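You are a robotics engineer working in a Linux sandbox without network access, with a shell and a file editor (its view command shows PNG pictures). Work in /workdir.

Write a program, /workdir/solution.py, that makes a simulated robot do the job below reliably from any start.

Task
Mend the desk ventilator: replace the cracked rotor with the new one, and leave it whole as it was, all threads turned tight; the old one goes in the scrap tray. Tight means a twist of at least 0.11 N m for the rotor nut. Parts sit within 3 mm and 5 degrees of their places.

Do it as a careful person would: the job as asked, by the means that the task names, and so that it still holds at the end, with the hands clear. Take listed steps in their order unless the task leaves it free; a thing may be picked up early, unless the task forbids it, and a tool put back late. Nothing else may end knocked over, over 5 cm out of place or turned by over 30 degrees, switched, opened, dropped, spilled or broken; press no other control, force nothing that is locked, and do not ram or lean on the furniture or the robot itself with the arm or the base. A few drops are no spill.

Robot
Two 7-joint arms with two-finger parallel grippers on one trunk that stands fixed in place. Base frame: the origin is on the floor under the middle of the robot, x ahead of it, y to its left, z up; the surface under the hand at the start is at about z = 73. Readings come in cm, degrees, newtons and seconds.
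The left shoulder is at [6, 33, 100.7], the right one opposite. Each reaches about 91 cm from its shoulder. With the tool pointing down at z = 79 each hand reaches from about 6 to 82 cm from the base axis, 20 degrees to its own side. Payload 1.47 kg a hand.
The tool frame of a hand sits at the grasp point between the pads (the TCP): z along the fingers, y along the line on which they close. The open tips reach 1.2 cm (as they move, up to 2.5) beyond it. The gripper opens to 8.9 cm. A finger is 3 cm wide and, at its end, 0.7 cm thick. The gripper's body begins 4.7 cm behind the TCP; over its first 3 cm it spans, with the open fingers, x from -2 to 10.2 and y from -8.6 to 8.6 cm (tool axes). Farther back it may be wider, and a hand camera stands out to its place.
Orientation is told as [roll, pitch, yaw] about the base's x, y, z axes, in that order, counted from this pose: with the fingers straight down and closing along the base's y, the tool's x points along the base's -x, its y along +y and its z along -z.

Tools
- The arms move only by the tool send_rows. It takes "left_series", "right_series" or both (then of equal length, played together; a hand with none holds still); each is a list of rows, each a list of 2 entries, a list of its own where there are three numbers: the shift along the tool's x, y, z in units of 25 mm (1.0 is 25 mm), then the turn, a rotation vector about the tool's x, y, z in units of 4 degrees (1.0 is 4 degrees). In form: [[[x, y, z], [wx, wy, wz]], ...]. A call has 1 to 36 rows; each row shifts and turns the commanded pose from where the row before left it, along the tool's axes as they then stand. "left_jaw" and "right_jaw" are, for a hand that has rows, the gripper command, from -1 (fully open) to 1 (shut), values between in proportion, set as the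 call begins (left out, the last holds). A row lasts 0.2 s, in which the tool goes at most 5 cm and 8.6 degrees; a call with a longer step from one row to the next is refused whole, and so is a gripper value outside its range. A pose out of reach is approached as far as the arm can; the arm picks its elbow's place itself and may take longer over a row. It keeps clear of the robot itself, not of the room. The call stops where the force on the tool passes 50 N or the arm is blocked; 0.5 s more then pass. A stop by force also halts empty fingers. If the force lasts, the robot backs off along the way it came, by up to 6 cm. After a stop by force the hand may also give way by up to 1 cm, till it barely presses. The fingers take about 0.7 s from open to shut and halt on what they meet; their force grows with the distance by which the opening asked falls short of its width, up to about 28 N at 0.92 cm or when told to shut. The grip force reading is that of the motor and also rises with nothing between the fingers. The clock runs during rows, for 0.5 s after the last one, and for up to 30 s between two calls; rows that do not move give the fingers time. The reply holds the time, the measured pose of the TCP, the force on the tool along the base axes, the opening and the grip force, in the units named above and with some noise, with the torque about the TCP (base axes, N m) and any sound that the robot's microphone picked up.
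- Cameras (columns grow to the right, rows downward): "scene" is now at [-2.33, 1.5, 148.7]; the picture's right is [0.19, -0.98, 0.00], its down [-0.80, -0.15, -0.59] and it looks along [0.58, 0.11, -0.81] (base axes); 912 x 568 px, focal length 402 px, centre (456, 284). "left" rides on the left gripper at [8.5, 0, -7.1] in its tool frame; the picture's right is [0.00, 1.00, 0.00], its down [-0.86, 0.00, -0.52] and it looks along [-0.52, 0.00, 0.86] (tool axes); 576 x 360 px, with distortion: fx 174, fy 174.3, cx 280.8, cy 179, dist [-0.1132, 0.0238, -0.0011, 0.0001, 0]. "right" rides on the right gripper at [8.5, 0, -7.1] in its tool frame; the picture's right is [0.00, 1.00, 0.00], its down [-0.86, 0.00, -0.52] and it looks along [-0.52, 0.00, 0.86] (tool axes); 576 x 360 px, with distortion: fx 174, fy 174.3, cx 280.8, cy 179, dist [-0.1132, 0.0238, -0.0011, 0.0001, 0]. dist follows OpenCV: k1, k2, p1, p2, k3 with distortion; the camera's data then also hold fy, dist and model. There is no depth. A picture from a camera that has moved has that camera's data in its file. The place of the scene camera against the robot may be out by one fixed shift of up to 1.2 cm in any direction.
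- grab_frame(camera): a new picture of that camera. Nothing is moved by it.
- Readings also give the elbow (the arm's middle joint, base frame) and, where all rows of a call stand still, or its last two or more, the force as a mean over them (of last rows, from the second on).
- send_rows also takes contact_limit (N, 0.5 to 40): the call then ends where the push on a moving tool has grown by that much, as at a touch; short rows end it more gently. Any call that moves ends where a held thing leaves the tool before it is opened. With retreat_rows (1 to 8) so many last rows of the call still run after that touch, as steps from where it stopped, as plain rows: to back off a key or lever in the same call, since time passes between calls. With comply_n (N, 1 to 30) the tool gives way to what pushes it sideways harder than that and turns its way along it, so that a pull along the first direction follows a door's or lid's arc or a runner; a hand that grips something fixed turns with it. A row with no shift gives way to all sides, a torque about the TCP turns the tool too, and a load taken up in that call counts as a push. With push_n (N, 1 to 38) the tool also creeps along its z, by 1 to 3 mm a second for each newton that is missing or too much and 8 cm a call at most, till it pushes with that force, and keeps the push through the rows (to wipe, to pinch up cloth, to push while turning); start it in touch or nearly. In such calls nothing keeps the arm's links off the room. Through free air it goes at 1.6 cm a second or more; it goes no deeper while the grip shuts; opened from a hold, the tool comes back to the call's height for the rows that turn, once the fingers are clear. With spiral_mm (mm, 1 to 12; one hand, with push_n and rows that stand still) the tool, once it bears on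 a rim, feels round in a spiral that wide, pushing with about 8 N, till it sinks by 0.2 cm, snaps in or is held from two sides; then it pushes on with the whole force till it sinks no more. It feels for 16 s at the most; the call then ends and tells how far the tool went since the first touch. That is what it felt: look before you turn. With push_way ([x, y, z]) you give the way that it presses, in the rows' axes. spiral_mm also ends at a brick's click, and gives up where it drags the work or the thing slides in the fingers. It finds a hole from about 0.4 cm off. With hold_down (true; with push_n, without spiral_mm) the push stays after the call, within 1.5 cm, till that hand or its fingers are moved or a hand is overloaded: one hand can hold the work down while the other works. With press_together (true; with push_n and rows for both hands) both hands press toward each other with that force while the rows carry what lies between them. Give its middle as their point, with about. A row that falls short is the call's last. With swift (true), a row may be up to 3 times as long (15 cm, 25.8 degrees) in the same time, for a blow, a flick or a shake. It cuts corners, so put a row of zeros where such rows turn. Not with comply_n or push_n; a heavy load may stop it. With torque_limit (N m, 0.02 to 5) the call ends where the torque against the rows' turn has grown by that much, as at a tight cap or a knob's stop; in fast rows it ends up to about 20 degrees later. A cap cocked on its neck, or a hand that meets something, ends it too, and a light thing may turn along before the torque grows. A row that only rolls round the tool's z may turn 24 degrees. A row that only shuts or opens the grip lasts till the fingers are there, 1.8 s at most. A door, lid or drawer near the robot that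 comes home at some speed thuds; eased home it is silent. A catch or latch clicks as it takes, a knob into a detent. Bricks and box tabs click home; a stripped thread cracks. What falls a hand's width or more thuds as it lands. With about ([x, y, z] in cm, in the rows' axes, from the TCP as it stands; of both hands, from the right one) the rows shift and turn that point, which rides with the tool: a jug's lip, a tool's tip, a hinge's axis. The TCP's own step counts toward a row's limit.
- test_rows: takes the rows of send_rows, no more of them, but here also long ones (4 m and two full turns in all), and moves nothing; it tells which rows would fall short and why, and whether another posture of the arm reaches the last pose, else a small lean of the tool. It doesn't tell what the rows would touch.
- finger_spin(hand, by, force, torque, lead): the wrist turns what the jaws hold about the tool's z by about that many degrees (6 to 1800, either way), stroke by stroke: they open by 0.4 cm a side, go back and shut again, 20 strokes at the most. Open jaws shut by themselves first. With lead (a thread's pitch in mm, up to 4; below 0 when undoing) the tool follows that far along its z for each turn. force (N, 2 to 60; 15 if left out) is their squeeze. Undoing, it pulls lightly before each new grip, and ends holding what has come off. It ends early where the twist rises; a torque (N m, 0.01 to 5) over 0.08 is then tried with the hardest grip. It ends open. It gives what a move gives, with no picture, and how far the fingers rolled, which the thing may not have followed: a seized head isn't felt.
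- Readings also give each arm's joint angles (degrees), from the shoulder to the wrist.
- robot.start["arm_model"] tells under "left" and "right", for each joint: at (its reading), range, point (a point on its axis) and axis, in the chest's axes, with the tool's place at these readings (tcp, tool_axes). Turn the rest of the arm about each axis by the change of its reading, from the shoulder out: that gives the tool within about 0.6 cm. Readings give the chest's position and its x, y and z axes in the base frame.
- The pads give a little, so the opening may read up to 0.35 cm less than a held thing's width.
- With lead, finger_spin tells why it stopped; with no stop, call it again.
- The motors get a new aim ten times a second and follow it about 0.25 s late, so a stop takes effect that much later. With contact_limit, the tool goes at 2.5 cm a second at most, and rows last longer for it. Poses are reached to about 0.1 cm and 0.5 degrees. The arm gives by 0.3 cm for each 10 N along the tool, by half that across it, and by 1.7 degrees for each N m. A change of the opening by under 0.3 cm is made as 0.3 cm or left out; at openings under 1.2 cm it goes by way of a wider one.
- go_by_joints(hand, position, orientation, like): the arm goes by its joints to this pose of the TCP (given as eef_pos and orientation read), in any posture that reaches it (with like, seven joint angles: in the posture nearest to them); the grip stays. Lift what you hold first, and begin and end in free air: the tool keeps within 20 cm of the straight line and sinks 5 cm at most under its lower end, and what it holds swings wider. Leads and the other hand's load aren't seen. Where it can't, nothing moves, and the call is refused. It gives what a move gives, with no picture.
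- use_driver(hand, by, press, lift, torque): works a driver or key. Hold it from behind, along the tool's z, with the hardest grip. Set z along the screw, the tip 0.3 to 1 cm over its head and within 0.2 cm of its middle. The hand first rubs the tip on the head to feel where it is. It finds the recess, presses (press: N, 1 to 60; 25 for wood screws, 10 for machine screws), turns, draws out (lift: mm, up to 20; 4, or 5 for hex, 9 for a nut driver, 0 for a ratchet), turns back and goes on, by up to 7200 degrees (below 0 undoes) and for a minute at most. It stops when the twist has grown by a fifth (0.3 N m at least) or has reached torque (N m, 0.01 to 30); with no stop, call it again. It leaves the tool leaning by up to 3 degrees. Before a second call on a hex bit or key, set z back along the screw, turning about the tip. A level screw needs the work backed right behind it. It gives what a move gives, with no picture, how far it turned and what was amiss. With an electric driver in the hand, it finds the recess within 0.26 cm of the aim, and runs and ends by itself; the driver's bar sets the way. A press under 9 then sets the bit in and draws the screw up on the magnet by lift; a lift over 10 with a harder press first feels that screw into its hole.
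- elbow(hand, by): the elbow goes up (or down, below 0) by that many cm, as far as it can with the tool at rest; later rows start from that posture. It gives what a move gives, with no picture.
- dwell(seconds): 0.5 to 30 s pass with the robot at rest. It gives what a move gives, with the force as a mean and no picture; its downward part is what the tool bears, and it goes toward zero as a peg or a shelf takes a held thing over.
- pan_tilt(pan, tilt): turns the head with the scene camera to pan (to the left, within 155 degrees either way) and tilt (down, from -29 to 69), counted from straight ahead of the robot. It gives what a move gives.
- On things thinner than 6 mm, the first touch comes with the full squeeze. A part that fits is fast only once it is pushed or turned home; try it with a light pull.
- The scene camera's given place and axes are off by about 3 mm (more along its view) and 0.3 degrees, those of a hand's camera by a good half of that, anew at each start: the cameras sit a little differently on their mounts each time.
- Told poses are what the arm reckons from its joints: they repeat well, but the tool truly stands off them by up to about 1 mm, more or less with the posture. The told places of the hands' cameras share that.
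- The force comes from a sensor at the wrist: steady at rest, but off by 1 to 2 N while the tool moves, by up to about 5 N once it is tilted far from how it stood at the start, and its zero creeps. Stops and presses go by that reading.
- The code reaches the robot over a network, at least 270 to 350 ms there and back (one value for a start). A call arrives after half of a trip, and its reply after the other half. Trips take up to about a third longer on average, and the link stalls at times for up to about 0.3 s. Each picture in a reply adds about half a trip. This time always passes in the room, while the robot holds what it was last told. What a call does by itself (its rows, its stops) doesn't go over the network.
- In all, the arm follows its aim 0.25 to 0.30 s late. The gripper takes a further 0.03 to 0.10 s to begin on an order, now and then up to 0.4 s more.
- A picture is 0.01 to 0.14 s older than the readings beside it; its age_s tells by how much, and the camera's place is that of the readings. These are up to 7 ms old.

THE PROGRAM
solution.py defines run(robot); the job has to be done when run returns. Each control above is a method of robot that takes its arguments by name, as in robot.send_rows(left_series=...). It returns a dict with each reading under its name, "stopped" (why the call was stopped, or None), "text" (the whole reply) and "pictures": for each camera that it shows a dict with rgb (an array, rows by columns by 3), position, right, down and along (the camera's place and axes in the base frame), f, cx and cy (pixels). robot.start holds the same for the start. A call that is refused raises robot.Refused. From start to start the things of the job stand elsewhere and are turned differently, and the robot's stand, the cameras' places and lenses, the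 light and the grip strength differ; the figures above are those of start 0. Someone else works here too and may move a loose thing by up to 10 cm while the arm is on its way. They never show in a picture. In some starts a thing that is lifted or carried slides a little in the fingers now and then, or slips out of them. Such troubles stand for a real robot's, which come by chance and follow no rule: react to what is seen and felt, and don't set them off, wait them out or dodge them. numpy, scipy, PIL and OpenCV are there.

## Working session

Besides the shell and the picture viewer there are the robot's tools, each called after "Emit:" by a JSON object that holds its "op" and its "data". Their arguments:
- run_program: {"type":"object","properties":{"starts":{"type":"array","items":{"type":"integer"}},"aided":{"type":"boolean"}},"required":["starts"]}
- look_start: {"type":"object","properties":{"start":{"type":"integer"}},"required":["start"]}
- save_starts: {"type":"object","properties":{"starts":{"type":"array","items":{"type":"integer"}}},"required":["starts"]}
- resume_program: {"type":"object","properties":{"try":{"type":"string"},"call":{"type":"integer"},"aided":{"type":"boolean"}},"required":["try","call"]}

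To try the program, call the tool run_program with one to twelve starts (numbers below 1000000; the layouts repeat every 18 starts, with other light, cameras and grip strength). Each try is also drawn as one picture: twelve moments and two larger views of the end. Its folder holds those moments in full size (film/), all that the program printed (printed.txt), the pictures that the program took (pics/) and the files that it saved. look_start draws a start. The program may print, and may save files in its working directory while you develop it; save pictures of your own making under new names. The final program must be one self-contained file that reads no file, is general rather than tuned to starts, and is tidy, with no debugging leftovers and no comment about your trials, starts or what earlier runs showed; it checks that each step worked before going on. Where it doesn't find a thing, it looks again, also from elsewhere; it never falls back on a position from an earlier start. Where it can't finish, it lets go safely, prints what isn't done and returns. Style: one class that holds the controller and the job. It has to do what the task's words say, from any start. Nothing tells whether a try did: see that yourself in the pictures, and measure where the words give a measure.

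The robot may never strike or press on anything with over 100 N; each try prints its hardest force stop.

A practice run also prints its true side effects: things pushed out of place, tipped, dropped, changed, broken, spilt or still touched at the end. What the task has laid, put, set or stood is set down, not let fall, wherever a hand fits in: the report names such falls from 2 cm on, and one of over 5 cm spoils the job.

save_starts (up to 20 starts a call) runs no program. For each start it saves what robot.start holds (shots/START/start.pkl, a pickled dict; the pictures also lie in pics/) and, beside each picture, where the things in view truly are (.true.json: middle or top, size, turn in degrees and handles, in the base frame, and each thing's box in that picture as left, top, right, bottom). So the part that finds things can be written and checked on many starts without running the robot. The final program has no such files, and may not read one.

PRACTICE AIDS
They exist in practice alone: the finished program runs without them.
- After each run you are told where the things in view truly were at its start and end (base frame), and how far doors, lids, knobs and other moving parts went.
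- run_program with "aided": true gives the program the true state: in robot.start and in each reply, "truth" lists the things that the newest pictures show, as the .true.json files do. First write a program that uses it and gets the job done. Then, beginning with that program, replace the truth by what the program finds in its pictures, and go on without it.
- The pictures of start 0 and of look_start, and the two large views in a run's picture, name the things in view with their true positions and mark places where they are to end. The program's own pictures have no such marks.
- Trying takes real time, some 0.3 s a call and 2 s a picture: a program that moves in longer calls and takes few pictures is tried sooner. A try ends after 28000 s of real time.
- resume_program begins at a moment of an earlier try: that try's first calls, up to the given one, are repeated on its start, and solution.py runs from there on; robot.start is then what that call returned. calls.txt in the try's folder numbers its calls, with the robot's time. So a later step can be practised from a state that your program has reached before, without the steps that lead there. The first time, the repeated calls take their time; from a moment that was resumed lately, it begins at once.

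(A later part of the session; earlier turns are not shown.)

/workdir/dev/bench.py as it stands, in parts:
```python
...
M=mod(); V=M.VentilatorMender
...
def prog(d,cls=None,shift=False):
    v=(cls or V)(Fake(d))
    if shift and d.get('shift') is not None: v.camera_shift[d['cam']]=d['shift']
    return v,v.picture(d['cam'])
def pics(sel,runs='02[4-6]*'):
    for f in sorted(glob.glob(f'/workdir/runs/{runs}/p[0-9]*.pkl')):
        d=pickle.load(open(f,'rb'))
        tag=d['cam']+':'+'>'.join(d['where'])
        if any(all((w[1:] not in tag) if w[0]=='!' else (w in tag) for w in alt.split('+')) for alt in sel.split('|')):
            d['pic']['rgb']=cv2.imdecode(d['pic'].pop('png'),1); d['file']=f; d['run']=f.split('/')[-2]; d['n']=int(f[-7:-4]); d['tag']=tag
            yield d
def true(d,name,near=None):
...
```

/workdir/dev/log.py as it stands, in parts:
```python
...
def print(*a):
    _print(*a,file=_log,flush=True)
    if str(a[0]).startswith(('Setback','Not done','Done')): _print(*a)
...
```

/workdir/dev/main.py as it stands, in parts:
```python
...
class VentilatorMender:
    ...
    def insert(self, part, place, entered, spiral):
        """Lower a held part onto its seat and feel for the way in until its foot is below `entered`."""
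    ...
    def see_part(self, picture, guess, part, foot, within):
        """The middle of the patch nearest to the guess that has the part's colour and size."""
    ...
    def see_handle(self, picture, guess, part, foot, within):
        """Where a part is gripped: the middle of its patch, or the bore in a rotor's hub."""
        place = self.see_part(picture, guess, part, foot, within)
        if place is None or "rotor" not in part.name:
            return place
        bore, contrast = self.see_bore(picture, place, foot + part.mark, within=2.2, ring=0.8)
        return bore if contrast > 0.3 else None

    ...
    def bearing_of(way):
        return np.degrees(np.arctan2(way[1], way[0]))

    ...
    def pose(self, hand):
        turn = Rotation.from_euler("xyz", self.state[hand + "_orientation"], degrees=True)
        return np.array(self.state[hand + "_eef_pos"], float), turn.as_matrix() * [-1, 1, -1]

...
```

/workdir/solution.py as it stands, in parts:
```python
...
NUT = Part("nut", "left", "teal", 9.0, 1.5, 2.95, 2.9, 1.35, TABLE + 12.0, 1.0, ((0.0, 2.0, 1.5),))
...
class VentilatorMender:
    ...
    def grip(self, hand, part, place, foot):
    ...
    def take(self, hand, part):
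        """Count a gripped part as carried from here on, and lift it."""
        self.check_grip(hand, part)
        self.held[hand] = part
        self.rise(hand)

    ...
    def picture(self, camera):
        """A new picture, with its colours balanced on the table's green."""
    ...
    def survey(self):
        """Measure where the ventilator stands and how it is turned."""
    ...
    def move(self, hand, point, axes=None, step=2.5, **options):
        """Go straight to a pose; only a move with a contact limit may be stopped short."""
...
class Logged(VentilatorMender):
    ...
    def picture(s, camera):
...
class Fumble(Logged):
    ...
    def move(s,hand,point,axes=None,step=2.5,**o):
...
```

```bash
cd /workdir; for f in dev/log.py dev/fumble.py dev/mkres.py dev/ed.py dev/pk.py dev/mp.py dev/f.sh dev/bench.py dev/t8.py dev/kin.py; do echo "=== $f"; cat $f; done; ls runs | tail -60
```

```text
=== dev/log.py


import pickle, sys
_log=open('log.txt','w'); _print=print
def print(*a):
    _print(*a,file=_log,flush=True)
    if str(a[0]).startswith(('Setback','Not done','Done')): _print(*a)
NAMES={'left clip':'guard clip','right clip':'guard clip','guard':'front guard','nut':'rotor nut','old rotor':'cracked rotor','new rotor':'new rotor'}
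class Logged(VentilatorMender):
    n=0; truth=None; ncall=0
    def __init__(s, robot):
        super().__init__(robot); s.known={}; s.note(robot.start)
    def note(s, r):
        if not r.get('truth'): return
        new=r['truth']; keep=[]
        for t in s.truth or []:
            same=[n for n in new if n['name']==t['name']]
            if not same or (t['name']=='guard clip' and len(same)==1 and abs(same[0]['centre'][1]-t['centre'][1])>8): keep.append(t)
        s.truth=new+keep
    def true_xy(s, name, near=None):
        out=[]
        for t in s.truth or []:
            if t['name']==name:
                c=np.array(t.get('centre') or t['top'],float)
                if 'rotor' in name and 'nut' not in name: c[:2]-=0.6*s.heading(t['yaw'])
                out.append((c,t))
        if not out: return None,None
        return min(out,key=lambda o:0 if near is None else np.linalg.norm(o[0][:2]-near[:2]))
    def call(s, control, **a):
        s.state=getattr(s.robot,control)(**a); s.ncall+=1; s.note(s.state)
        L=s.state; h=a.get('hand') or ('right' if 'right_series' in a else 'left')
        fr=[f.name for f in __import__('traceback').extract_stack()[:-1] if f.name not in('send','call','move','run','attempt','<module>') and hasattr(s,f.name)]
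        opts={k:v for k,v in a.items() if k in('push_n','spiral_mm','by','torque')}
        extra=[l[:110] for l in L['text'].split('\n') if not l.startswith(('t:','left_','right_','chest','head','left joints','right joints','stops so'))]
        extra=['TOUCH' if 'changed by as much' in l else l for l in extra]
        p=s.held[h]; inh=''
        if p and s.truth:
            c,t=s.true_xy(NAMES[p.name],s.pose(h)[0])
            if c is not None: inh=' inhand %s tilt %s'%(np.round((c-s.pose(h)[0])@s.pose(h)[1],2).tolist(),t.get('tilt'))
        print(f"#{s.ncall} {L['t']} {'>'.join(fr)} {h[0]} {opts or ''} p={L[h+'_eef_pos']} o={L[h+'_orientation']} F={L[h+'_force']} Tz={L[h+'_wrist_torque'][2]} gap={L[h+'_finger_gap']} J={[round(j) for j in L[h+'_joint angles']]}{inh} {extra or ''}".replace(', ',','))
        for hand in filter(s.held.get, SIDE): s.check_grip(hand, s.held[hand])
    def picture(s, camera):
        real=s.robot
        class Tap:
            def grab_frame(_, camera):
                s.reply=real.grab_frame(camera=camera); return s.reply
        s.robot=Tap()
        try: pic=super().picture(camera)
        finally: s.robot=real
        s.ncall+=1; s.note(s.reply); s.n+=1
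        fr=[f.name for f in __import__('traceback').extract_stack()[:-1] if f.name not in('run','attempt','<module>') and hasattr(s,f.name)]
        raw=dict(s.reply['pictures'][camera]); rgb=raw.pop('rgb')
        raw['png']=cv2.imencode('.png',rgb)[1]
        pickle.dump(dict(pic=raw,cam=camera,where=fr,truth=s.reply.get('truth'),shift=s.camera_shift.get(camera),centre=s.centre,places=s.places,state={k:v for k,v in s.state.items() if k not in('pictures','truth','arm_model')}),open(f'p{s.n:03d}.pkl','wb'))
        print(f"#{s.ncall} PIC {s.n} {camera} {'>'.join(fr)}")
        for t in s.reply.get('truth') or []:
            if t['name']=='guard clip':
                old=s.known.setdefault('clips',[]); c=np.array(t['centre'])
                if not any(np.linalg.norm(o-c)<0.3 for o in old[-3:]): print('      CLIP',t['centre'],t['tilt']); old.append(c)
                continue
            if 'centre' not in t and t['name']!='scrap': continue
            c=np.array(t.get('centre') or t['top']); k=t['name']
            if k in NAMES.values() or k in('scrap','desk ventilator'):
                o=s.known.get(k)
                if o is not None and (np.linalg.norm(o[0]-c)>0.25 or (k=='desk ventilator' and abs(o[1]-t['yaw'])>1)): print('      CHANGED',k,o[0].tolist(),o[1],'->',c.tolist(),t['yaw'],t.get('tilt'))
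                s.known[k]=(c,t['yaw'])
        return pic
    def see_lie(s,pictures,place,part):
        m,top=super().see_lie(pictures,place,part)
        c,t=s.true_xy(NAMES[part.name],place)
        print('      LIE',part.name,m.round(2),top.round(2),'true',None if c is None else (c.tolist(),t['tilt'],t['yaw']))
        return m,top
Main=Logged
def run(robot):
    Main(robot).run()
=== dev/fumble.py

class Fumble(Logged):
    """Practice only: opens the jaws somewhere along chosen carries."""
    STEPS={'take the left clip off':('left clip',1),'take the right clip off':('right clip',1),'take the guard off':('guard',1),'unscrew the nut':('nut',1),
           'put the old rotor in the scrap tray':('old rotor',1),'fit the new rotor':('new rotor',-1),'screw the nut on tight':('nut',-1),'fit the guard':('guard',-1),
           'fit the left clip':('left clip',-1),'fit the right clip':('right clip',-1)}
    armed=None
    def run(s):
        s.rng=np.random.default_rng(int(abs(sum(s.state['left_joint angles'])*10))+SEED)
        names=list(s.STEPS); s.chosen={names[i] for i in s.rng.choice(10,COUNT,replace=False,p=np.array(WEIGHTS)/sum(WEIGHTS))}
        super().run()
    def attempt(s,name,step):
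        s.armed=None
        if name in s.chosen: s.armed=(*s.STEPS[name], s.rng.uniform(2,7) if s.rng.random()<0.45 else s.rng.uniform(7,22))
        ok=super().attempt(name,step)
        if name in s.chosen: print('Setback-test',name,'OK' if ok else 'FAILED','(no drop)' if s.armed else '')
        s.armed=None
        return ok
    def move(s,hand,point,axes=None,step=2.5,**o):
        part=s.held[hand]
        if part and s.armed and part.name==s.armed[0]:
            seat=np.append(s.peg(hand) if 'clip' in part.name else s.centre, part.seat+part.grip)
            start=s.pose(hand)[0]
            for f in np.linspace(0,1,60):
                p=start+f*(np.array(point)-start)
                if (np.linalg.norm(p-seat)-s.armed[2])*s.armed[1]>=0:
                    s.armed=None
                    super().move(hand,p,axes if f>0.5 else None,step,**o)
                    s.held[hand]=None
                    s.send(hand,[STILL],**{hand+'_jaw':1-(part.width+2.5)/4.44})
                    s.send(hand,[STILL]*6)
                    r=s.pose(hand)[0]-np.append(s.centre,TABLE)
                    s.picture(hand)
                    c,t=s.true_xy(NAMES[part.name],np.array(s.pose(hand)[0]))
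                    print('Setback-drop',part.name,'call',s.ncall,'from r=%.1f b=%.0f z=%.1f'%(np.hypot(*r[:2]),s.bearing_of(r)%360,r[2]),
                          '-> r=%.1f b=%.0f z=%.1f tilt %s'%(np.linalg.norm(c[:2]-s.centre),s.bearing_of(c[:2]-s.centre)%360,c[2]-TABLE,t.get('tilt')))
                    s.places[part.name]=s.pose(hand)[0][:2]
                    raise RuntimeError(f'the {part.name} is not in the fingers')
        super().move(hand,point,axes,step,**o)
Main=Fumble
=== dev/mkres.py
import sys,pickle,glob,numpy as np
# mkres.py run last_pic first_step [extra file] -> solution.py that resumes the job
run,last,first=sys.argv[1],int(sys.argv[2]),int(sys.argv[3])
sh={}
for i in range(1,last+1):
    d=pickle.load(open(f'/workdir/runs/{run}/p{i:03d}.pkl','rb'))
    if d['shift'] is not None: sh[d['cam']]=d['shift'].tolist()
src=open('/workdir/dev/main.py').read().replace('        while steps and self.attempt','        steps=steps[self.FIRST:self.LAST]\n        while steps and self.attempt')
src+=open('/workdir/dev/log.py').read()+f'''
class Resumed(Logged):
    FIRST={first}; LAST={sys.argv[4] if len(sys.argv)>4 else None}
    def triangulate(s,part,*a,**k):
        m=super().triangulate(part,*a,**k); c,t=s.true_xy(NAMES[part.name],a[0])
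        print('      TRI',m,t); return m
    def run(s):
        s.centre=np.array({d['centre'].tolist()}); s.bearing=90.
        s.camera_shift={{k:np.array(v) for k,v in {sh}.items()}}
        s.places={{k:np.array(v) for k,v in { {k:v.tolist() for k,v in d['places'].items()} }.items()}}
        s.let_go()
        super().run()
Main=Resumed
'''
open('/workdir/solution.py','w').write(src)
print(sh,d['centre'],d['places'])
=== dev/ed.py
class Ed:
    def __init__(s,f='/workdir/dev/main.py'): s.f=f; s.s=open(f).read()
    def rep(s,a,b):
        assert s.s.count(a)==1,(s.s.count(a),a); s.s=s.s.replace(a,b)
    def save(s): open(s.f,'w').write(s.s)
=== dev/pk.py
import sys,pickle,cv2,glob,numpy as np
# pk.py run_glob where_substring cols scale -> /tmp/a.png
def load(f):
    d=pickle.load(open(f,'rb')); d['pic']['rgb']=cv2.imdecode(d['pic'].pop('png'),1); d['file']=f; return d
if __name__=='__main__':
    ims=[]
    for f in sorted(glob.glob(f'/workdir/runs/{sys.argv[1]}/p[0-9]*.pkl')):
        d=load(f)
        sel=sys.argv[2]
        if (sel[0].isdigit() and str(int(f[-7:-4])) in sel.split(',')) or (not sel[0].isdigit() and all(w in d['cam']+':'+'>'.join(d['where']) for w in sel.split('+'))):
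            im=d['pic']['rgb'][...,::-1]; sc=float(sys.argv[4])*576/im.shape[1]
            im=cv2.resize(im,(int(576*float(sys.argv[4])),int(360*float(sys.argv[4]))),interpolation=cv2.INTER_AREA)
            cv2.putText(im,f.split('/')[-2]+' '+f[-7:-4],(2,12),0,0.4,(0,255,255),1); ims.append(im)
    c=int(sys.argv[3]); ims+= [ims[0]*0]*(-len(ims)%c)
    cv2.imwrite('/tmp/a.png',np.vstack([np.hstack(ims[i:i+c]) for i in range(0,len(ims),c)]))
=== dev/mp.py
import sys,cv2,numpy as np
sys.path.insert(0,'/workdir/dev')
from pk import load
# mp.py cols width run:pic[:x0,y0,x1,y1] ... -> /tmp/a.png
cols,W=int(sys.argv[1]),int(sys.argv[2]); ims=[]
for a in sys.argv[3:]:
    r,n,*c=a.split(':'); im=load(f'/workdir/runs/{r}/p{int(n):03d}.pkl')['pic']['rgb'][...,::-1]
    if c: x0,y0,x1,y1=map(int,c[0].split(',')); im=im[y0:y1,x0:x1]
    im=cv2.resize(np.ascontiguousarray(im),(W,W*5//8),interpolation=cv2.INTER_CUBIC); cv2.putText(im,f'{r} {n}',(2,12),0,0.45,(0,255,255),1); ims.append(im)
ims+=[ims[0]*0]*(-len(ims)%cols)
cv2.imwrite('/tmp/a.png',np.vstack([np.hstack(ims[i:i+cols]) for i in range(0,len(ims),cols)]))
=== dev/f.sh
#!/bin/bash
sed 's/ o=\[[^]]*\]//; s/ J=\[[^]]*\]//; s/the commanded pose.*//; s/the left tool went since the first touch/went/; s/the right tool went since the first touch/went/; s/stopped in row . (\(left\|right\) hand): //' | cut -c1-${1:-200}
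=== dev/bench.py
import sys,glob,pickle,cv2,numpy as np,importlib.util
sys.path.insert(0,'/workdir/dev')
from pk import load
def mod(f='/workdir/dev/main.py'):
    sp=importlib.util.spec_from_file_location('m',f); m=importlib.util.module_from_spec(sp); sp.loader.exec_module(m); return m
M=mod(); V=M.VentilatorMender
class Fake:
    Refused=Exception
    def __init__(s,d): s.start=d['state']; s.d=d
    def grab_frame(s,camera): return dict(s.start,pictures={camera:s.d['pic']})
def prog(d,cls=None,shift=False):
    v=(cls or V)(Fake(d))
    if shift and d.get('shift') is not None: v.camera_shift[d['cam']]=d['shift']
    return v,v.picture(d['cam'])
def pics(sel,runs='02[4-6]*'):
    for f in sorted(glob.glob(f'/workdir/runs/{runs}/p[0-9]*.pkl')):
        d=pickle.load(open(f,'rb'))
        tag=d['cam']+':'+'>'.join(d['where'])
        if any(all((w[1:] not in tag) if w[0]=='!' else (w in tag) for w in alt.split('+')) for alt in sel.split('|')):
            d['pic']['rgb']=cv2.imdecode(d['pic'].pop('png'),1); d['file']=f; d['run']=f.split('/')[-2]; d['n']=int(f[-7:-4]); d['tag']=tag
            yield d
def true(d,name,near=None):
    out=[]
    for t in d['truth'] or []:
        if t['name']==name:
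            c=np.array(t.get('centre') or t['top'],float)
            if name.endswith('rotor'): c[:2]-=0.6*V.heading(t['yaw'])
            out.append((c,t))
    if not out: return None,None
    return min(out,key=lambda o:0 if near is None else np.linalg.norm(o[0][:2]-np.array(near)[:2]))
def show(ims,cols,f='/tmp/a.png'):
    ims=[np.clip(i,0,255).astype(np.uint8) for i in ims]
    ims=[np.dstack([i]*3) if i.ndim==2 else i for i in ims]
    ims+=[ims[0]*0]*(-len(ims)%cols)
    cv2.imwrite(f,np.vstack([np.hstack(ims[i:i+cols]) for i in range(0,len(ims),cols)])[...,::-1])
=== dev/t8.py
import sys,glob; sys.path.insert(0,'/workdir/dev')
import numpy as np
from pk import load
import main as M
from bench import *
=== dev/kin.py
import pickle, numpy as np, cv2
from scipy.spatial.transform import Rotation as Rot
def load(s): return pickle.load(open(f'/workdir/shots/{s}/start.pkl','rb'))
def ray(p,u,v):
    if 'dist' in p:
        K=np.array([[p['f'],0,p['cx']],[0,p['fy'],p['cy']],[0,0,1]])
        x,y=cv2.undistortPoints(np.array([[[u,v]]],float),K,np.array(p['dist']))[0,0]
    else: x,y=(u-p['cx'])/p['f'],(v-p['cy'])/p['f']
    return x*p['right']+y*p['down']+p['along']
def onz(p,u,v,z):
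    d=ray(p,u,v); return p['position']+d*(z-p['position'][2])/d[2]
def fk(m,q):
    R=np.eye(3); t=np.array([0,0,100.7]); pts=[]; axs=[]
    for a,p,d in zip(m['axis'],m['point'],np.radians(np.array(q)-m['at'])):
        a=np.array(a); p=np.array(p)
        pts.append(R@p+t); axs.append(R@a)
        Q=Rot.from_rotvec(a*d).as_matrix()
        t=t+R@(p-Q@p); R=R@Q
    return np.array(pts), np.array(axs), R@m['tcp']+t, R@np.array(m['tool_axes']).T
if __name__=='__main__':
    np.set_printoptions(precision=1,suppress=True)
    d=load(0); p=d['pictures']['scene']
    for uv in [(243,385),(300,272),(330,215),(470,155),(600,465)]: print(uv,onz(p,*uv,73))
    m=d['arm_model']['left']
    for q in [m['at'],[14,-42,2,145,1,77,69],[8,-42,7,145,4,77,102],[-29.7,71.5,100.4,87.4,-72.3,100.4,-174.8],[-22.1,103.0,131.0,102.1,-96.3,133.0,-128.5]]:
        P,A,t,R=fk(m,q); print(q,'\n p3',P[2],'elbow',P[3],A[3],'wrist',P[4],A[5],'tcp',t)
    for s in range(18):
        d=load(s); print(s,d['left_eef_pos'],d['left_joint angles'],d['left_elbow'],d['right_eef_pos'],d['right_joint angles'],d['head pan, tilt'],d['pictures']['scene']['f'])
015_start0
016_start0
017_start0
018_start0
019_start0
020_start0
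021_start0
022_start0
023_start0
024_start0
025_start0
025_start15
025_start7
026_start1
026_start10
026_start11
026_start12
026_start13
026_start2
026_start3
026_start4
026_start5
026_start6
026_start8
026_start9
027_start1
028_start1
029_start1
030_start1
031_start1
032_start14
032_start15
032_start3
033_start18
033_start19
033_start20
033_start21
033_start22
033_start23
033_start24
033_start25
033_start26
033_start27
033_start34
033_start35
034_start18
035_start24
036_start18
037_start0
037_start1
037_start10
037_start12
037_start13
037_start2
037_start4
037_start5
037_start6
037_start7
037_start8
037_start9
```

```bash
cd /workdir; grep -n "PIC\|Setback\|CHANGED" runs/037_start7/log.txt | sed -n 14,45p | cut -c1-170; echo; grep -n "PIC\|Setback\|CHANGED" runs/037_start12/log.txt | sed -n 45,80p | cut -c1-170; echo; grep -n "PIC\|Setback\|CHANGED" runs/037_start9/log.txt | grep -A22 "PIC 50 " | cut -c1-170
```

```text
104:#99 PIC 14 left take_guard_off>survey>measure
107:#101 PIC 15 left take_guard_off>sight>measure
115:#109 PIC 16 scene take_guard_off>put_aside>park>free_place>scene
116:      CHANGED front guard [64.0, 8.0, 87.9] -90.0 -> [63.9, 8.0, 91.1] -90.0 0
118:Setback in 'take the guard off': the guard is not in the fingers
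123:#115 PIC 17 left take_guard_off>survey>measure
124:      CHANGED front guard [63.9, 8.0, 91.1] -90.0 -> [37.0, -4.3, 75.4] -26.0 180
126:#117 PIC 18 left take_guard_off>sight>measure
127:#118 PIC 19 scene take_guard_off>put_aside>pick_up>find_loose>look_around>scene
130:#121 PIC 20 left take_guard_off>put_aside>pick_up>find_loose>examine>sight>measure
132:#123 PIC 21 left take_guard_off>put_aside>pick_up>find_loose>examine>sight>measure
136:Setback in 'take the guard off': the guard is not in the fingers
144:#134 PIC 22 left take_guard_off>survey>measure
146:#136 PIC 23 left take_guard_off>sight>measure
147:#137 PIC 24 scene take_guard_off>put_aside>pick_up>find_loose>look_around>scene
150:#140 PIC 25 left take_guard_off>put_aside>pick_up>find_loose>examine>sight>measure
152:#142 PIC 26 left take_guard_off>put_aside>pick_up>find_loose>examine>sight>measure
156:Setback in 'take the guard off': the guard is not in the fingers
164:#153 PIC 27 left take_guard_off>survey>measure
166:#155 PIC 28 left take_guard_off>sight>measure
167:#156 PIC 29 scene take_guard_off>put_aside>pick_up>find_loose>look_around>scene
170:#159 PIC 30 left take_guard_off>put_aside>pick_up>find_loose>examine>sight>measure
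172:#161 PIC 31 left take_guard_off>put_aside>pick_up>find_loose>examine>sight>measure
177:Setback in 'take the guard off': the guard is not in the fingers
185:#173 PIC 32 left take_guard_off>survey>measure
187:#175 PIC 33 left take_guard_off>sight>measure
188:#176 PIC 34 scene take_guard_off>put_aside>pick_up>find_loose>look_around>scene
191:#179 PIC 35 left take_guard_off>put_aside>pick_up>find_loose>examine>sight>measure
193:#181 PIC 36 left take_guard_off>put_aside>pick_up>find_loose>examine>sight>measure
197:Setback in 'take the guard off': the guard is not in the fingers
202:Setback-test take the guard off FAILED 

239:#219 PIC 31 left fit_new_rotor>pick_up>find_loose>examine>sight>measure
241:#221 PIC 32 left fit_new_rotor>pick_up>find_loose>examine>sight>measure
256:#236 PIC 33 left fit_new_rotor>survey>measure
257:      CHANGED new rotor [42.3, 27.2, 74.4] 111.0 -> [58.3, -1.9, 83.6] 171.0 0
258:#237 PIC 34 left fit_nut>survey>measure
259:#238 PIC 35 scene fit_nut>pick_up>find_loose>look_around>scene
261:#240 PIC 36 left fit_nut>pick_up>find_loose>examine
264:#243 PIC 37 left fit_nut>pick_up>find_loose>examine>sight>measure
266:#245 PIC 38 left fit_nut>pick_up>find_loose>examine>sight>measure
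276:#254 PIC 39 left fit_nut>insert>travel>move
277:      CHANGED rotor nut [37.9, 12.4, 74.0] -136.0 -> [57.9, 4.3, 83.1] 74.0 90
278:Setback-drop nut call 254 from r=9.5 b=146 z=22.0 -> r=6.3 b=100 z=10.1 tilt 90
279:Setback in 'screw the nut on tight': the nut is not in the fingers
284:#259 PIC 40 left fit_nut>survey>measure
285:#260 PIC 41 scene fit_nut>pick_up>find_loose>look_around>scene
288:#263 PIC 42 scene fit_nut>pick_up>find_loose>look_around>scene
290:#265 PIC 43 scene fit_nut>pick_up>find_loose>look_around>scene
292:#267 PIC 44 scene fit_nut>pick_up>find_loose>look_around>scene
294:#269 PIC 45 left fit_nut>pick_up>find_loose>look_around
297:#272 PIC 46 right fit_nut>pick_up>find_loose>look_around
300:#275 PIC 47 left fit_nut>pick_up>find_loose>look_around
303:#278 PIC 48 right fit_nut>pick_up>find_loose>look_around
307:#282 PIC 49 left fit_nut>pick_up>find_loose>triangulate
309:#284 PIC 50 left fit_nut>pick_up>find_loose>triangulate
316:Setback in 'screw the nut on tight': the fingers met something beside the nut
324:#298 PIC 51 left fit_nut>survey>measure
325:#299 PIC 52 scene fit_nut>pick_up>find_loose>look_around>scene
328:#302 PIC 53 scene fit_nut>pick_up>find_loose>look_around>scene
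330:#304 PIC 54 scene fit_nut>pick_up>find_loose>look_around>scene
332:#306 PIC 55 scene fit_nut>pick_up>find_loose>look_around>scene
334:#308 PIC 56 left fit_nut>pick_up>find_loose>look_around
337:#311 PIC 57 right fit_nut>pick_up>find_loose>look_around
340:#314 PIC 58 left fit_nut>pick_up>find_loose>look_around
343:#317 PIC 59 right fit_nut>pick_up>find_loose>look_around
347:#321 PIC 60 left fit_nut>pick_up>find_loose>triangulate
349:#323 PIC 61 left fit_nut>pick_up>find_loose>triangulate

357:#322 PIC 50 left scrap_old_rotor>look_into_tray
358:      CHANGED cracked rotor [58.9, -2.6, 83.6] -89.0 -> [78.4, 23.1, 74.8] -62.0 0
364:#328 PIC 51 left fit_new_rotor>survey>measure
365:#329 PIC 52 scene fit_new_rotor>pick_up>find_loose>look_around>scene
370:#334 PIC 53 left fit_new_rotor>pick_up>find_loose>examine>sight>measure
372:#336 PIC 54 left fit_new_rotor>pick_up>find_loose>examine>sight>measure
383:#347 PIC 55 left fit_new_rotor>insert>travel>move
384:      CHANGED new rotor [56.9, 29.5, 74.4] -8.0 -> [47.7, 10.5, 74.4] -32.0 180
385:Setback-drop new rotor call 347 from r=11.9 b=122 z=27.0 -> r=17.3 b=132 z=1.4 tilt 180
386:Setback in 'fit the new rotor': the new rotor is not in the fingers
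390:#351 PIC 56 left fit_new_rotor>survey>measure
391:#352 PIC 57 scene fit_new_rotor>pick_up>find_loose>look_around>scene
396:#357 PIC 58 left fit_new_rotor>pick_up>find_loose>lay_flat>triangulate
398:#359 PIC 59 left fit_new_rotor>pick_up>find_loose>lay_flat>triangulate
404:#365 PIC 60 left fit_new_rotor>pick_up>find_loose>examine>sight>measure
406:#367 PIC 61 left fit_new_rotor>pick_up>find_loose>examine>sight>measure
422:#383 PIC 62 left fit_new_rotor>survey>measure
423:      CHANGED new rotor [47.7, 10.5, 74.4] -32.0 -> [59.3, -2.4, 83.6] -46.0 180
424:Setback-test fit the new rotor OK 
425:#384 PIC 63 left fit_nut>survey>measure
426:#385 PIC 64 scene fit_nut>pick_up>find_loose>look_around>scene
428:#387 PIC 65 left fit_nut>pick_up>find_loose>examine
431:#390 PIC 66 left fit_nut>pick_up>find_loose>examine>sight>measure
```

```bash
cd /workdir; python3 dev/mp.py 3 520 037_start7:20 037_start7:21 037_start7:15 037_start12:40:130,70,430,258 037_start12:49:130,70,430,258 037_start12:50:130,20,430,208 037_start9:54:130,70,430,258 037_start9:61:130,70,430,258 037_start9:62:130,70,430,258
```

```text
(no output)
```

View /tmp/a.png

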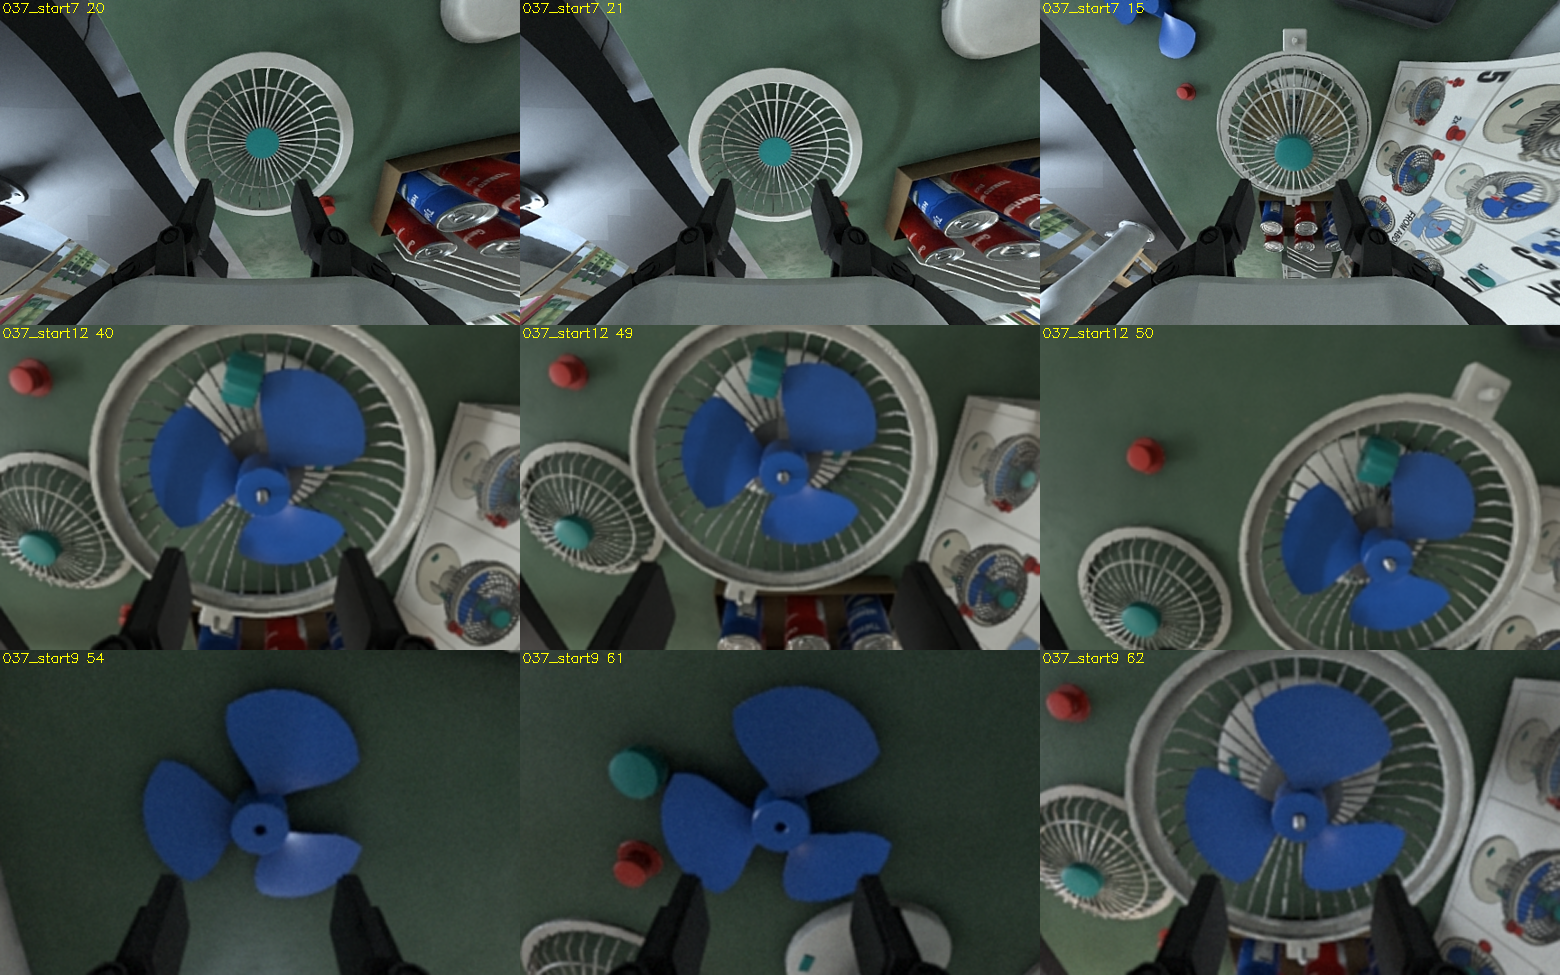

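```bash
cd /workdir; cat > dev/t8.py <<'E'
import sys,glob; sys.path.insert(0,'/workdir/dev')
import numpy as np
from bench import *
np.set_printoptions(precision=2,suppress=True)
part=M.NEW_ROTOR
for d in pics('fit_new_rotor+examine+measure','03[2-7]*'):
    v,p=prog(d,shift=True); v.centre=d['centre']; v.places=d['places']
    tcp,ax=v.pose(d['cam'])
    c=v.see_part(p,tcp[:2],part,M.TABLE,12.); b=v.see_handle(p,tcp[:2],part,M.TABLE,12.)
    if b is None: print(d['run'],d['n'],'none'); continue
    e=p['position']; way=e[:2]-b; dist=np.linalg.norm(way); way/=dist
    off=(c-b)@way; side=(c-b)@[-way[1],way[0]]
    H=e[2]-M.TABLE-2.8
    depth=H*off/(dist-off)
    tr=true(d,'new rotor')[1]
    print(d['run'],d['n'],'dist %.1f off %.2f side %.2f depth %.2f'%(dist,off,side,depth), tr and (tr.get('tilt'), round((tr['yaw']-v.bearing_of(way))%120)))
E
python3 dev/t8.py
```

```text
032_start14 83 dist 7.1 off 0.71 side 0.09 depth 1.73 (0, 66)
032_start14 84 dist 8.3 off 0.82 side 0.09 depth 1.71 (0, 77)
032_start15 24 dist 7.4 off 0.74 side 0.13 depth 1.70 (0, 107)
032_start15 25 dist 8.7 off 0.88 side 0.14 depth 1.73 (0, 105)
032_start3 25 dist 7.9 off 0.81 side 0.12 depth 1.75 (0, 25)
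032_start3 26 dist 8.7 off 0.88 side 0.12 depth 1.74 (0, 20)
033_start19 25 dist 8.3 off 0.71 side 0.09 depth 1.45 None
033_start19 26 dist 8.3 off 0.75 side 0.07 depth 1.51 None
033_start20 24 dist 7.5 off 0.67 side 0.10 depth 1.51 None
033_start20 25 dist 8.5 off 0.80 side 0.13 depth 1.60 None
033_start21 24 dist 6.9 off 0.72 side 0.09 depth 1.79 None
033_start21 25 dist 8.5 off 0.88 side 0.12 depth 1.78 None
033_start22 25 dist 6.7 off 0.76 side 0.16 depth 1.94 None
033_start22 26 dist 8.5 off 0.94 side 0.20 depth 1.94 None
033_start22 29 dist 6.6 off 0.65 side 0.04 depth 1.67 None
033_start22 30 dist 8.6 off 0.85 side 0.12 depth 1.69 None
033_start23 26 dist 6.9 off 0.69 side 0.08 depth 1.69 None
033_start23 27 dist 8.4 off 0.89 side 0.15 depth 1.82 None
033_start25 25 dist 7.4 off 0.64 side 0.10 depth 1.46 None
033_start25 26 dist 8.7 off 0.80 side 0.11 depth 1.55 None
033_start26 25 dist 6.7 off 0.63 side 0.08 depth 1.58 None
033_start26 26 dist 8.4 off 0.80 side 0.10 depth 1.62 None
033_start27 24 dist 7.2 off 0.77 side 0.12 depth 1.83 None
033_start27 25 dist 8.4 off 0.86 side 0.15 depth 1.75 None
033_start34 26 dist 7.4 off 0.70 side 0.06 depth 1.63 None
033_start34 27 dist 8.3 off 0.80 side 0.08 depth 1.65 None
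033_start35 25 dist 6.5 off 0.65 side 0.05 depth 1.71 None
033_start35 26 dist 8.3 off 0.87 side 0.10 depth 1.78 None
037_start1 25 dist 7.7 off 0.67 side 0.11 depth 1.48 (0, 6)
037_start1 26 dist 8.3 off 0.80 side 0.11 depth 1.65 (0, 14)
037_start12 31 dist 6.6 off 0.73 side 0.13 depth 1.90 (0, 73)
037_start12 32 dist 8.4 off 0.95 side 0.15 depth 1.94 (0, 81)
037_start13 30 dist 7.3 off 0.69 side 0.08 depth 1.61 (0, 15)
037_start13 31 dist 8.5 off 0.85 side 0.07 depth 1.71 (0, 30)
037_start2 37 dist 8.0 off 0.76 side 0.07 depth 1.62 (0, 106)
037_start2 38 dist 8.2 off 0.75 side 0.10 depth 1.54 (0, 112)
037_start5 32 dist 7.1 off 0.74 side 0.10 depth 1.77 (0, 72)
037_start5 33 dist 8.5 off 0.87 side 0.09 depth 1.75 (0, 75)
037_start6 29 dist 7.6 off 0.78 side 0.14 depth 1.76 (0, 1)
037_start6 30 dist 8.4 off 0.85 side 0.15 depth 1.74 (0, 2)
037_start8 34 dist 7.8 off 0.80 side 0.10 depth 1.74 (0, 78)
037_start8 35 dist 8.7 off 0.89 side 0.15 depth 1.76 (0, 78)
037_start8 38 dist 8.0 off 0.82 side 0.17 depth 1.77 (0, 67)
037_start8 39 dist 8.6 off 0.84 side 0.14 depth 1.69 (0, 68)
037_start9 53 dist 6.8 off 0.72 side 0.11 depth 1.82 (0, 105)
037_start9 54 dist 8.6 off 0.91 side 0.14 depth 1.82 (0, 98)
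037_start9 60 dist 8.1 off 0.45 side 0.20 depth 0.92 (180, 97)
037_start9 61 dist 8.4 off 0.40 side 0.16 depth 0.77 (180, 104)
```

```bash
cd /workdir; awk '/^#12[2-9] /,/^#150 /' runs/037_start13/log.txt | cut -c1-420 | sed 's/ J=\[[^]]*\]//'; grep -n "nut" runs/037_start2/log.txt | grep "CHANGED\|drop" ; grep -n "nut" runs/037_start8/log.txt | grep "CHANGED\|drop"
```

```text
#122 284.1 unscrew_nut>grip l  p=[59.08,3.01,87.83] o=[0.0,0.0,-90.1] F=[0.2,-0.3,0.1] Tz=0.01 gap=5.0 
#123 285.6 unscrew_nut>grip>jaw l  p=[59.04,3.03,87.84] o=[0.0,0.0,-90.1] F=[-1.8,0.3,0.4] Tz=0.01 gap=3.0 
#124 355.6 unscrew_nut>spin l {'by': -1800} p=[58.97,3.1,88.14] o=[0.6,0.1,-50.1] F=[0.6,-0.2,-0.1] Tz=0.01 gap=4.51 ['fingers rolled: -761.0','strokes: 6']
#125 420.2 unscrew_nut>spin l {'by': -1800} p=[59.08,3.03,88.38] o=[-0.4,0.3,-29.8] F=[0.6,0.0,0.2] Tz=0.01 gap=4.51 ['fingers rolled: -740.0','strokes: 5']
#126 481.1 unscrew_nut>spin l {'by': -1800} p=[59.01,3.05,89.15] o=[0.3,0.1,-40.1] F=[0.7,-0.4,-0.1] Tz=-0.01 gap=3.0 ['fingers rolled: -710.0','strokes: 5','stopped: it has come off its thread and is still held']
#127 483.0 unscrew_nut>shift l  p=[58.99,3.05,90.19] o=[0.3,0.1,-40.1] F=[1.0,-0.4,-0.3] Tz=-0.01 gap=3.0 
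#128 484.6 unscrew_nut>take>rise>shift l  p=[59.06,3.04,94.24] o=[0.3,0.1,-40.0] F=[0.8,-0.7,0.0] Tz=0.0 gap=3.0 inhand [0.0,0.06,2.04] tilt 1 
#129 486.1 unscrew_nut>take>rise>shift l  p=[59.05,3.02,94.21] o=[0.3,0.1,-40.1] F=[0.7,-0.6,-0.1] Tz=0.0 gap=5.51 
#130 488.2 unscrew_nut>take>rise>shift l  p=[59.05,3.02,94.21] o=[0.3,0.1,-40.1] F=[0.8,-0.7,0.0] Tz=0.0 gap=5.51 
#131 PIC 18 left unscrew_nut>take>rise>shift>move
      CHANGED rotor nut [59.0, 3.0, 86.0] -90.0 -> [59.1, 3.0, 86.6] -39.0 0
Setback-drop nut call 131 from r=0.0 b=16 z=21.2 -> r=0.1 b=346 z=13.6 tilt 0
Setback in 'unscrew the nut': the nut is not in the fingers
#132 491.2 let_go>rest>swing l  p=[43.92,22.06,103.98] o=[0.1,-0.2,-89.9] F=[0.7,-0.5,-0.2] Tz=0.0 gap=5.51 
#133 494.4 unscrew_nut>survey>measure>travel l  p=[59.02,2.97,96.95] o=[-0.1,0.0,-89.9] F=[0.7,-0.5,0.2] Tz=0.0 gap=5.51 
#134 495.7 unscrew_nut>survey>measure>jaw l  p=[58.99,2.99,96.91] o=[-0.1,0.4,-89.9] F=[0.7,-0.3,0.2] Tz=-0.01 gap=5.99 
#135 497.8 unscrew_nut>survey>measure>approach l  p=[59.11,2.99,94.37] o=[-0.1,0.0,-89.9] F=[0.5,-0.3,0.1] Tz=0.0 gap=5.99 
#136 PIC 19 left unscrew_nut>survey>measure
#137 499.8 unscrew_nut>grip>jaw l  p=[59.11,2.98,94.4] o=[-0.1,-0.1,-90.4] F=[0.7,-0.4,0.1] Tz=-0.01 gap=4.92 
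#138 502.5 unscrew_nut>grip>settle>approach l  p=[58.99,2.99,90.38] o=[-0.1,0.0,-89.9] F=[0.6,-0.4,0.0] Tz=-0.01 gap=4.92 
#139 503.7 unscrew_nut>grip>settle l  p=[59.08,3.03,90.39] o=[-0.1,-0.1,-89.9] F=[0.7,-0.4,0.0] Tz=-0.01 gap=4.92 
#140 505.7 unscrew_nut>grip l  p=[59.06,3.01,87.94] o=[-0.1,0.0,-89.9] F=[0.7,-0.2,0.1] Tz=-0.01 gap=4.92 
#141 507.6 unscrew_nut>grip>jaw l  p=[59.05,3.0,87.98] o=[-0.1,-0.1,-89.9] F=[0.0,-0.3,0.2] Tz=-0.01 gap=2.96 
#142 561.7 unscrew_nut>spin l {'by': -1800} p=[58.99,2.88,88.67] o=[0.3,0.2,-50.1] F=[0.5,-0.4,-0.2] Tz=-0.01 gap=2.96 ['fingers rolled: -581.0','strokes: 5','stopped: it has come off its thread and is still held']
#143 563.6 unscrew_nut>shift l  p=[59.02,2.91,89.7] o=[0.3,0.1,-50.2] F=[0.5,-0.4,-0.2] Tz=0.0 gap=2.96 
#144 565.2 unscrew_nut>take>rise>shift l  p=[59.0,2.85,95.05] o=[0.3,0.2,-50.1] F=[0.6,-0.7,-0.1] Tz=0.01 gap=2.96 inhand [-0.47,-0.0,1.35] tilt 0 
#145 PIC 20 scene unscrew_nut>put_aside>park>free_place>scene
      CHANGED rotor nut [59.1, 3.0, 86.6] -39.0 -> [59.3, 2.5, 93.7] 75.0 0
      CHANGED cracked rotor [59.1, 2.4, 83.6] -90.0 -> [59.9, 2.8, 83.6] 17.0 0
      CHANGED desk ventilator [59.1, 3.0, 80.1] -90.0 -> [59.3, 2.5, 80.1] 18.0 0
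#146 568.9 unscrew_nut>put_aside>park>travel>rest>swing l  p=[44.01,21.99,103.97] o=[-0.2,-0.2,-90.1] F=[0.3,-0.6,-0.1] Tz=-0.01 gap=2.96 inhand [-0.49,-0.0,1.37] tilt 1 
#147 570.8 unscrew_nut>put_aside>park>travel l  p=[38.03,16.44,96.97] o=[0.2,0.3,-90.1] F=[0.7,-0.1,-0.1] Tz=-0.02 gap=2.96 inhand [-0.45,-0.03,1.37] tilt 0 
#148 573.0 unscrew_nut>put_aside>park>set_down l  p=[38.02,16.44,83.88] o=[0.2,0.3,-90.0] F=[0.5,-0.6,0.0] Tz=-0.01 gap=2.96 inhand [-0.45,-0.02,1.38] tilt 0 
#149 577.1 unscrew_nut>put_aside>park>set_down l  p=[38.06,16.5,77.87] o=[0.1,0.3,-90.1] F=[0.6,-0.5,0.0] Tz=0.0 gap=2.96 inhand [-0.41,0.04,1.37] tilt 0 
#150 580.9 unscrew_nut>put_aside>park>set_down>touch l  p=[38.05,16.59,75.5] o=[0.2,0.3,-90.1] F=[0.4,-0.5,0.7] Tz=0.0 gap=2.96 inhand [-0.5,0.05,1.4] tilt 0 ['TOUCH']
194:      CHANGED rotor nut [58.8, -2.0, 86.0] -90.0 -> [58.8, -2.0, 86.6] -47.0 0
195:Setback-drop nut call 178 from r=0.1 b=352 z=19.1 -> r=0.1 b=352 z=13.6 tilt 0
212:      CHANGED rotor nut [58.8, -2.0, 86.6] -47.0 -> [58.8, -1.9, 93.9] -87.0 0
228:      CHANGED rotor nut [58.8, -1.9, 93.9] -87.0 -> [37.5, 12.5, 74.0] -127.0 0
300:      CHANGED rotor nut [37.5, 12.5, 74.0] -127.0 -> [58.8, -1.9, 86.7] -130.0 0
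301:Setback-drop nut call 273 from r=0.0 b=22 z=16.9 -> r=0.2 b=333 z=13.7 tilt 0
326:      CHANGED rotor nut [58.8, -1.9, 86.7] -130.0 -> [58.8, -1.8, 86.1] -115.0 0
375:      CHANGED rotor nut [58.6, -1.8, 86.0] -137.0 -> [58.5, -2.1, 86.0] -138.0 0
542:      CHANGED rotor nut [58.6, -2.0, 86.0] -138.0 -> [58.3, -1.9, 86.0] -136.0 0
174:      CHANGED rotor nut [58.9, -2.0, 86.0] -89.0 -> [58.9, -1.9, 86.6] -42.0 0
175:Setback-drop nut call 162 from r=0.1 b=63 z=18.3 -> r=0.2 b=246 z=13.6 tilt 0
192:      CHANGED rotor nut [58.9, -1.9, 86.6] -42.0 -> [59.0, -2.2, 93.8] -46.0 1
209:      CHANGED rotor nut [59.0, -2.2, 93.8] -46.0 -> [34.0, 11.1, 74.0] -101.0 0
338:      CHANGED rotor nut [34.0, 11.1, 74.0] -101.0 -> [58.8, -2.1, 86.1] -86.0 0
```

```bash
cd /workdir; python3 dev/mkres.py 037_start13 18 4 5; cat >> solution.py <<'E'
class Exp(Resumed):
    def unscrew_nut(s):
        s.survey()
        s.grip("left", NUT, s.centre, NUT.seat + 0.6)
        for _ in range(4):
            s.move("left", s.pose("left")[0] + [0, 0, 0.4], step=0.1, contact_limit=3)
        s.picture("left")
        s.take("left", NUT)
        s.picture("left")
Main=Exp
E
```

```text
{'left': [-0.22115988643944792, 0.1920942162650059, 0.0], 'right': [0.09262432878179995, -0.003756426531135644, 0.0]} [59.03479054  3.01570904] {'left clip': array([38.  ,  9.03]), 'right clip': array([ 40.01, -24.02]), 'guard': array([35.06, -8.99]), 'nut': array([59.06,  3.04])}
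```

Emit:
{"op": "resume_program", "data": {"try": "037_start13", "call": 131, "aided": true}}

```text
start 13: the program ran to its end; ended at 537 s after 26 calls; force stops 0; side effects: none; picture: runs/038_start13/film.png
truly, at the start (base frame, cm): new rotor middle [57.9, 25.9, 74.4], turned -1.0 degrees; front guard middle [59.0, 3.0, 87.9], turned -90.0 degrees; rotor nut middle [59.0, 3.0, 86.0], turned -90.0 degrees; guard clip middle [59.0, 13.8, 87.2], turned -90.0 degrees; guard clip middle [59.0, -7.8, 87.2], turned -90.0 degrees; cracked rotor middle [59.0, 2.4, 83.6], turned -90.0 degrees; scrap top [76.5, 28.3, 73.4], turned -87.0 degrees; desk ventilator middle [59.0, 3.0, 80.1], turned -90.0 degrees; herring can middle [53.7, -21.4, 77.8], turned -56.0 degrees
truly, at the end (base frame, cm): new rotor middle [57.9, 25.9, 74.4], turned -1.0 degrees; front guard middle [35.0, -9.1, 75.4], turned -120.0 degrees; rotor nut middle [38.1, 16.4, 74.0], turned -39.0 degrees; guard clip middle [38.0, 9.0, 74.0], turned -90.0 degrees; guard clip middle [40.0, -24.0, 74.0], turned -90.0 degrees; cracked rotor middle [58.8, 2.6, 83.6], turned -91.0 degrees; scrap top [76.5, 28.3, 73.4], turned -87.0 degrees; tomato paste can middle [53.7, -29.7, 77.8], turned -73.0 degrees; divider middle [64.0, -43.3, 78.2], turned -90.0 degrees; divider middle [64.0, -40.5, 78.2], turned -90.0 degrees; divider middle [64.0, -37.7, 78.2], turned -90.0 degrees; tomato paste can middle [62.0, -29.7, 77.8], turned -88.0 degrees; herring can middle [53.7, -21.4, 77.8], turned -56.0 degrees; desk ventilator middle [58.8, 3.2, 80.1], turned -90.0 degrees; divider block middle [64.0, -40.5, 74.2], turned 0.0 degrees; tomato paste can middle [62.0, -21.3, 77.8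], turned -100.0 degrees
Done.
```

```bash
cd /workdir; cat runs/038_start13/log.txt | dev/f.sh 220 | head -30
```

```text
#1 491.1 let_go>rest>swing l  p=[43.94,22.05,104.05] F=[0.7,0.0,-0.1] Tz=-0.01 gap=5.51 
#2 494.2 unscrew_nut>survey>measure>travel l  p=[59.11,2.95,96.93] F=[0.7,-0.7,0.2] Tz=0.0 gap=5.51 
#3 495.6 unscrew_nut>survey>measure>jaw l  p=[59.07,2.93,96.86] F=[0.8,-0.4,0.0] Tz=0.0 gap=5.99 
#4 497.5 unscrew_nut>survey>measure>approach l  p=[59.01,3.03,94.46] F=[0.7,-0.3,0.2] Tz=0.0 gap=5.99 
#5 PIC 1 left unscrew_nut>survey>measure
      CLIP [38.0, 9.0, 74.0] 0
      CLIP [40.0, -24.0, 74.0] 0
#6 499.6 unscrew_nut>grip>jaw l  p=[59.02,3.04,94.44] F=[0.7,-0.3,0.0] Tz=0.0 gap=4.92 
#7 501.9 unscrew_nut>grip>settle>approach l  p=[59.02,3.05,90.98] F=[0.9,-0.1,0.1] Tz=0.0 gap=4.92 
#8 503.9 unscrew_nut>grip l  p=[59.06,3.11,88.48] F=[0.7,-0.2,0.1] Tz=-0.01 gap=4.92 
#9 505.4 unscrew_nut>grip>jaw l  p=[59.05,3.1,88.5] F=[0.4,-0.1,0.2] Tz=0.0 gap=2.96 
#10 507.0 unscrew_nut l  p=[59.05,3.1,88.5] F=[0.4,-0.1,0.2] Tz=-0.01 gap=2.96 ['TOUCH']
#11 508.7 unscrew_nut l  p=[59.05,3.1,88.5] F=[0.2,-0.1,0.2] Tz=0.0 gap=2.96 ['TOUCH']
#12 510.3 unscrew_nut l  p=[59.05,3.1,88.5] F=[0.3,-0.1,0.1] Tz=0.0 gap=2.96 ['TOUCH']
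#13 512.0 unscrew_nut l  p=[59.05,3.1,88.5] F=[0.1,0.0,0.2] Tz=0.0 gap=2.96 ['TOUCH']
#14 PIC 2 left unscrew_nut
#15 514.4 unscrew_nut>take>rise>shift l  p=[58.98,3.03,94.95] F=[0.6,-0.5,-0.2] Tz=-0.02 gap=2.96 inhand [-0.02,0.02,1.85] tilt 0 
#16 PIC 3 left unscrew_nut
      CHANGED rotor nut [59.1, 3.0, 86.6] -39.0 -> [59.0, 3.0, 93.2] -39.0 0
      CHANGED cracked rotor [59.1, 2.4, 83.6] -90.0 -> [58.8, 2.6, 83.6] -91.0 0
      CHANGED desk ventilator [59.1, 3.0, 80.1] -90.0 -> [58.8, 3.2, 80.1] -90.0 0
#17 516.4 let_go>park>free_place>scene l  p=[59.0,3.06,94.99] F=[0.8,-0.5,0.1] Tz=-0.02 gap=2.96 inhand [-0.05,0.0,1.79] tilt 0 
#18 PIC 4 scene let_go>park>free_place>scene
#19 520.2 let_go>park>travel l  p=[38.01,16.49,94.94] F=[0.7,-0.3,-0.2] Tz=0.0 gap=2.96 inhand [-0.1,-0.01,1.84] tilt 0 
#20 522.2 let_go>park>set_down l  p=[38.05,16.45,83.87] F=[0.9,-0.3,-0.1] Tz=0.0 gap=2.96 inhand [-0.06,0.05,1.87] tilt 0 
#21 525.5 let_go>park>set_down l  p=[38.05,16.44,77.87] F=[0.8,-0.3,0.0] Tz=0.01 gap=2.96 inhand [-0.05,0.05,1.87] tilt 0 
#22 528.8 let_go>park>set_down>touch l  p=[38.09,16.45,75.84] F=[0.6,-0.3,0.1] Tz=0.0 gap=2.96 inhand [-0.06,0.01,1.84] tilt 0 ['TOUCH']
#23 530.2 let_go>park>set_down>release>jaw l  p=[38.09,16.44,75.84] F=[0.5,-0.5,0.1] Tz=0.0 gap=4.55 
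#24 531.8 let_go>park>set_down>release>shift l  p=[38.0,16.44,78.9] F=[0.4,-0.6,-0.4] Tz=0.0 gap=4.55 
#25 534.6 let_go>rest>rise>shift l  p=[37.97,16.56,94.97] F=[0.5,-0.3,0.0] Tz=0.0 gap=4.55 
```

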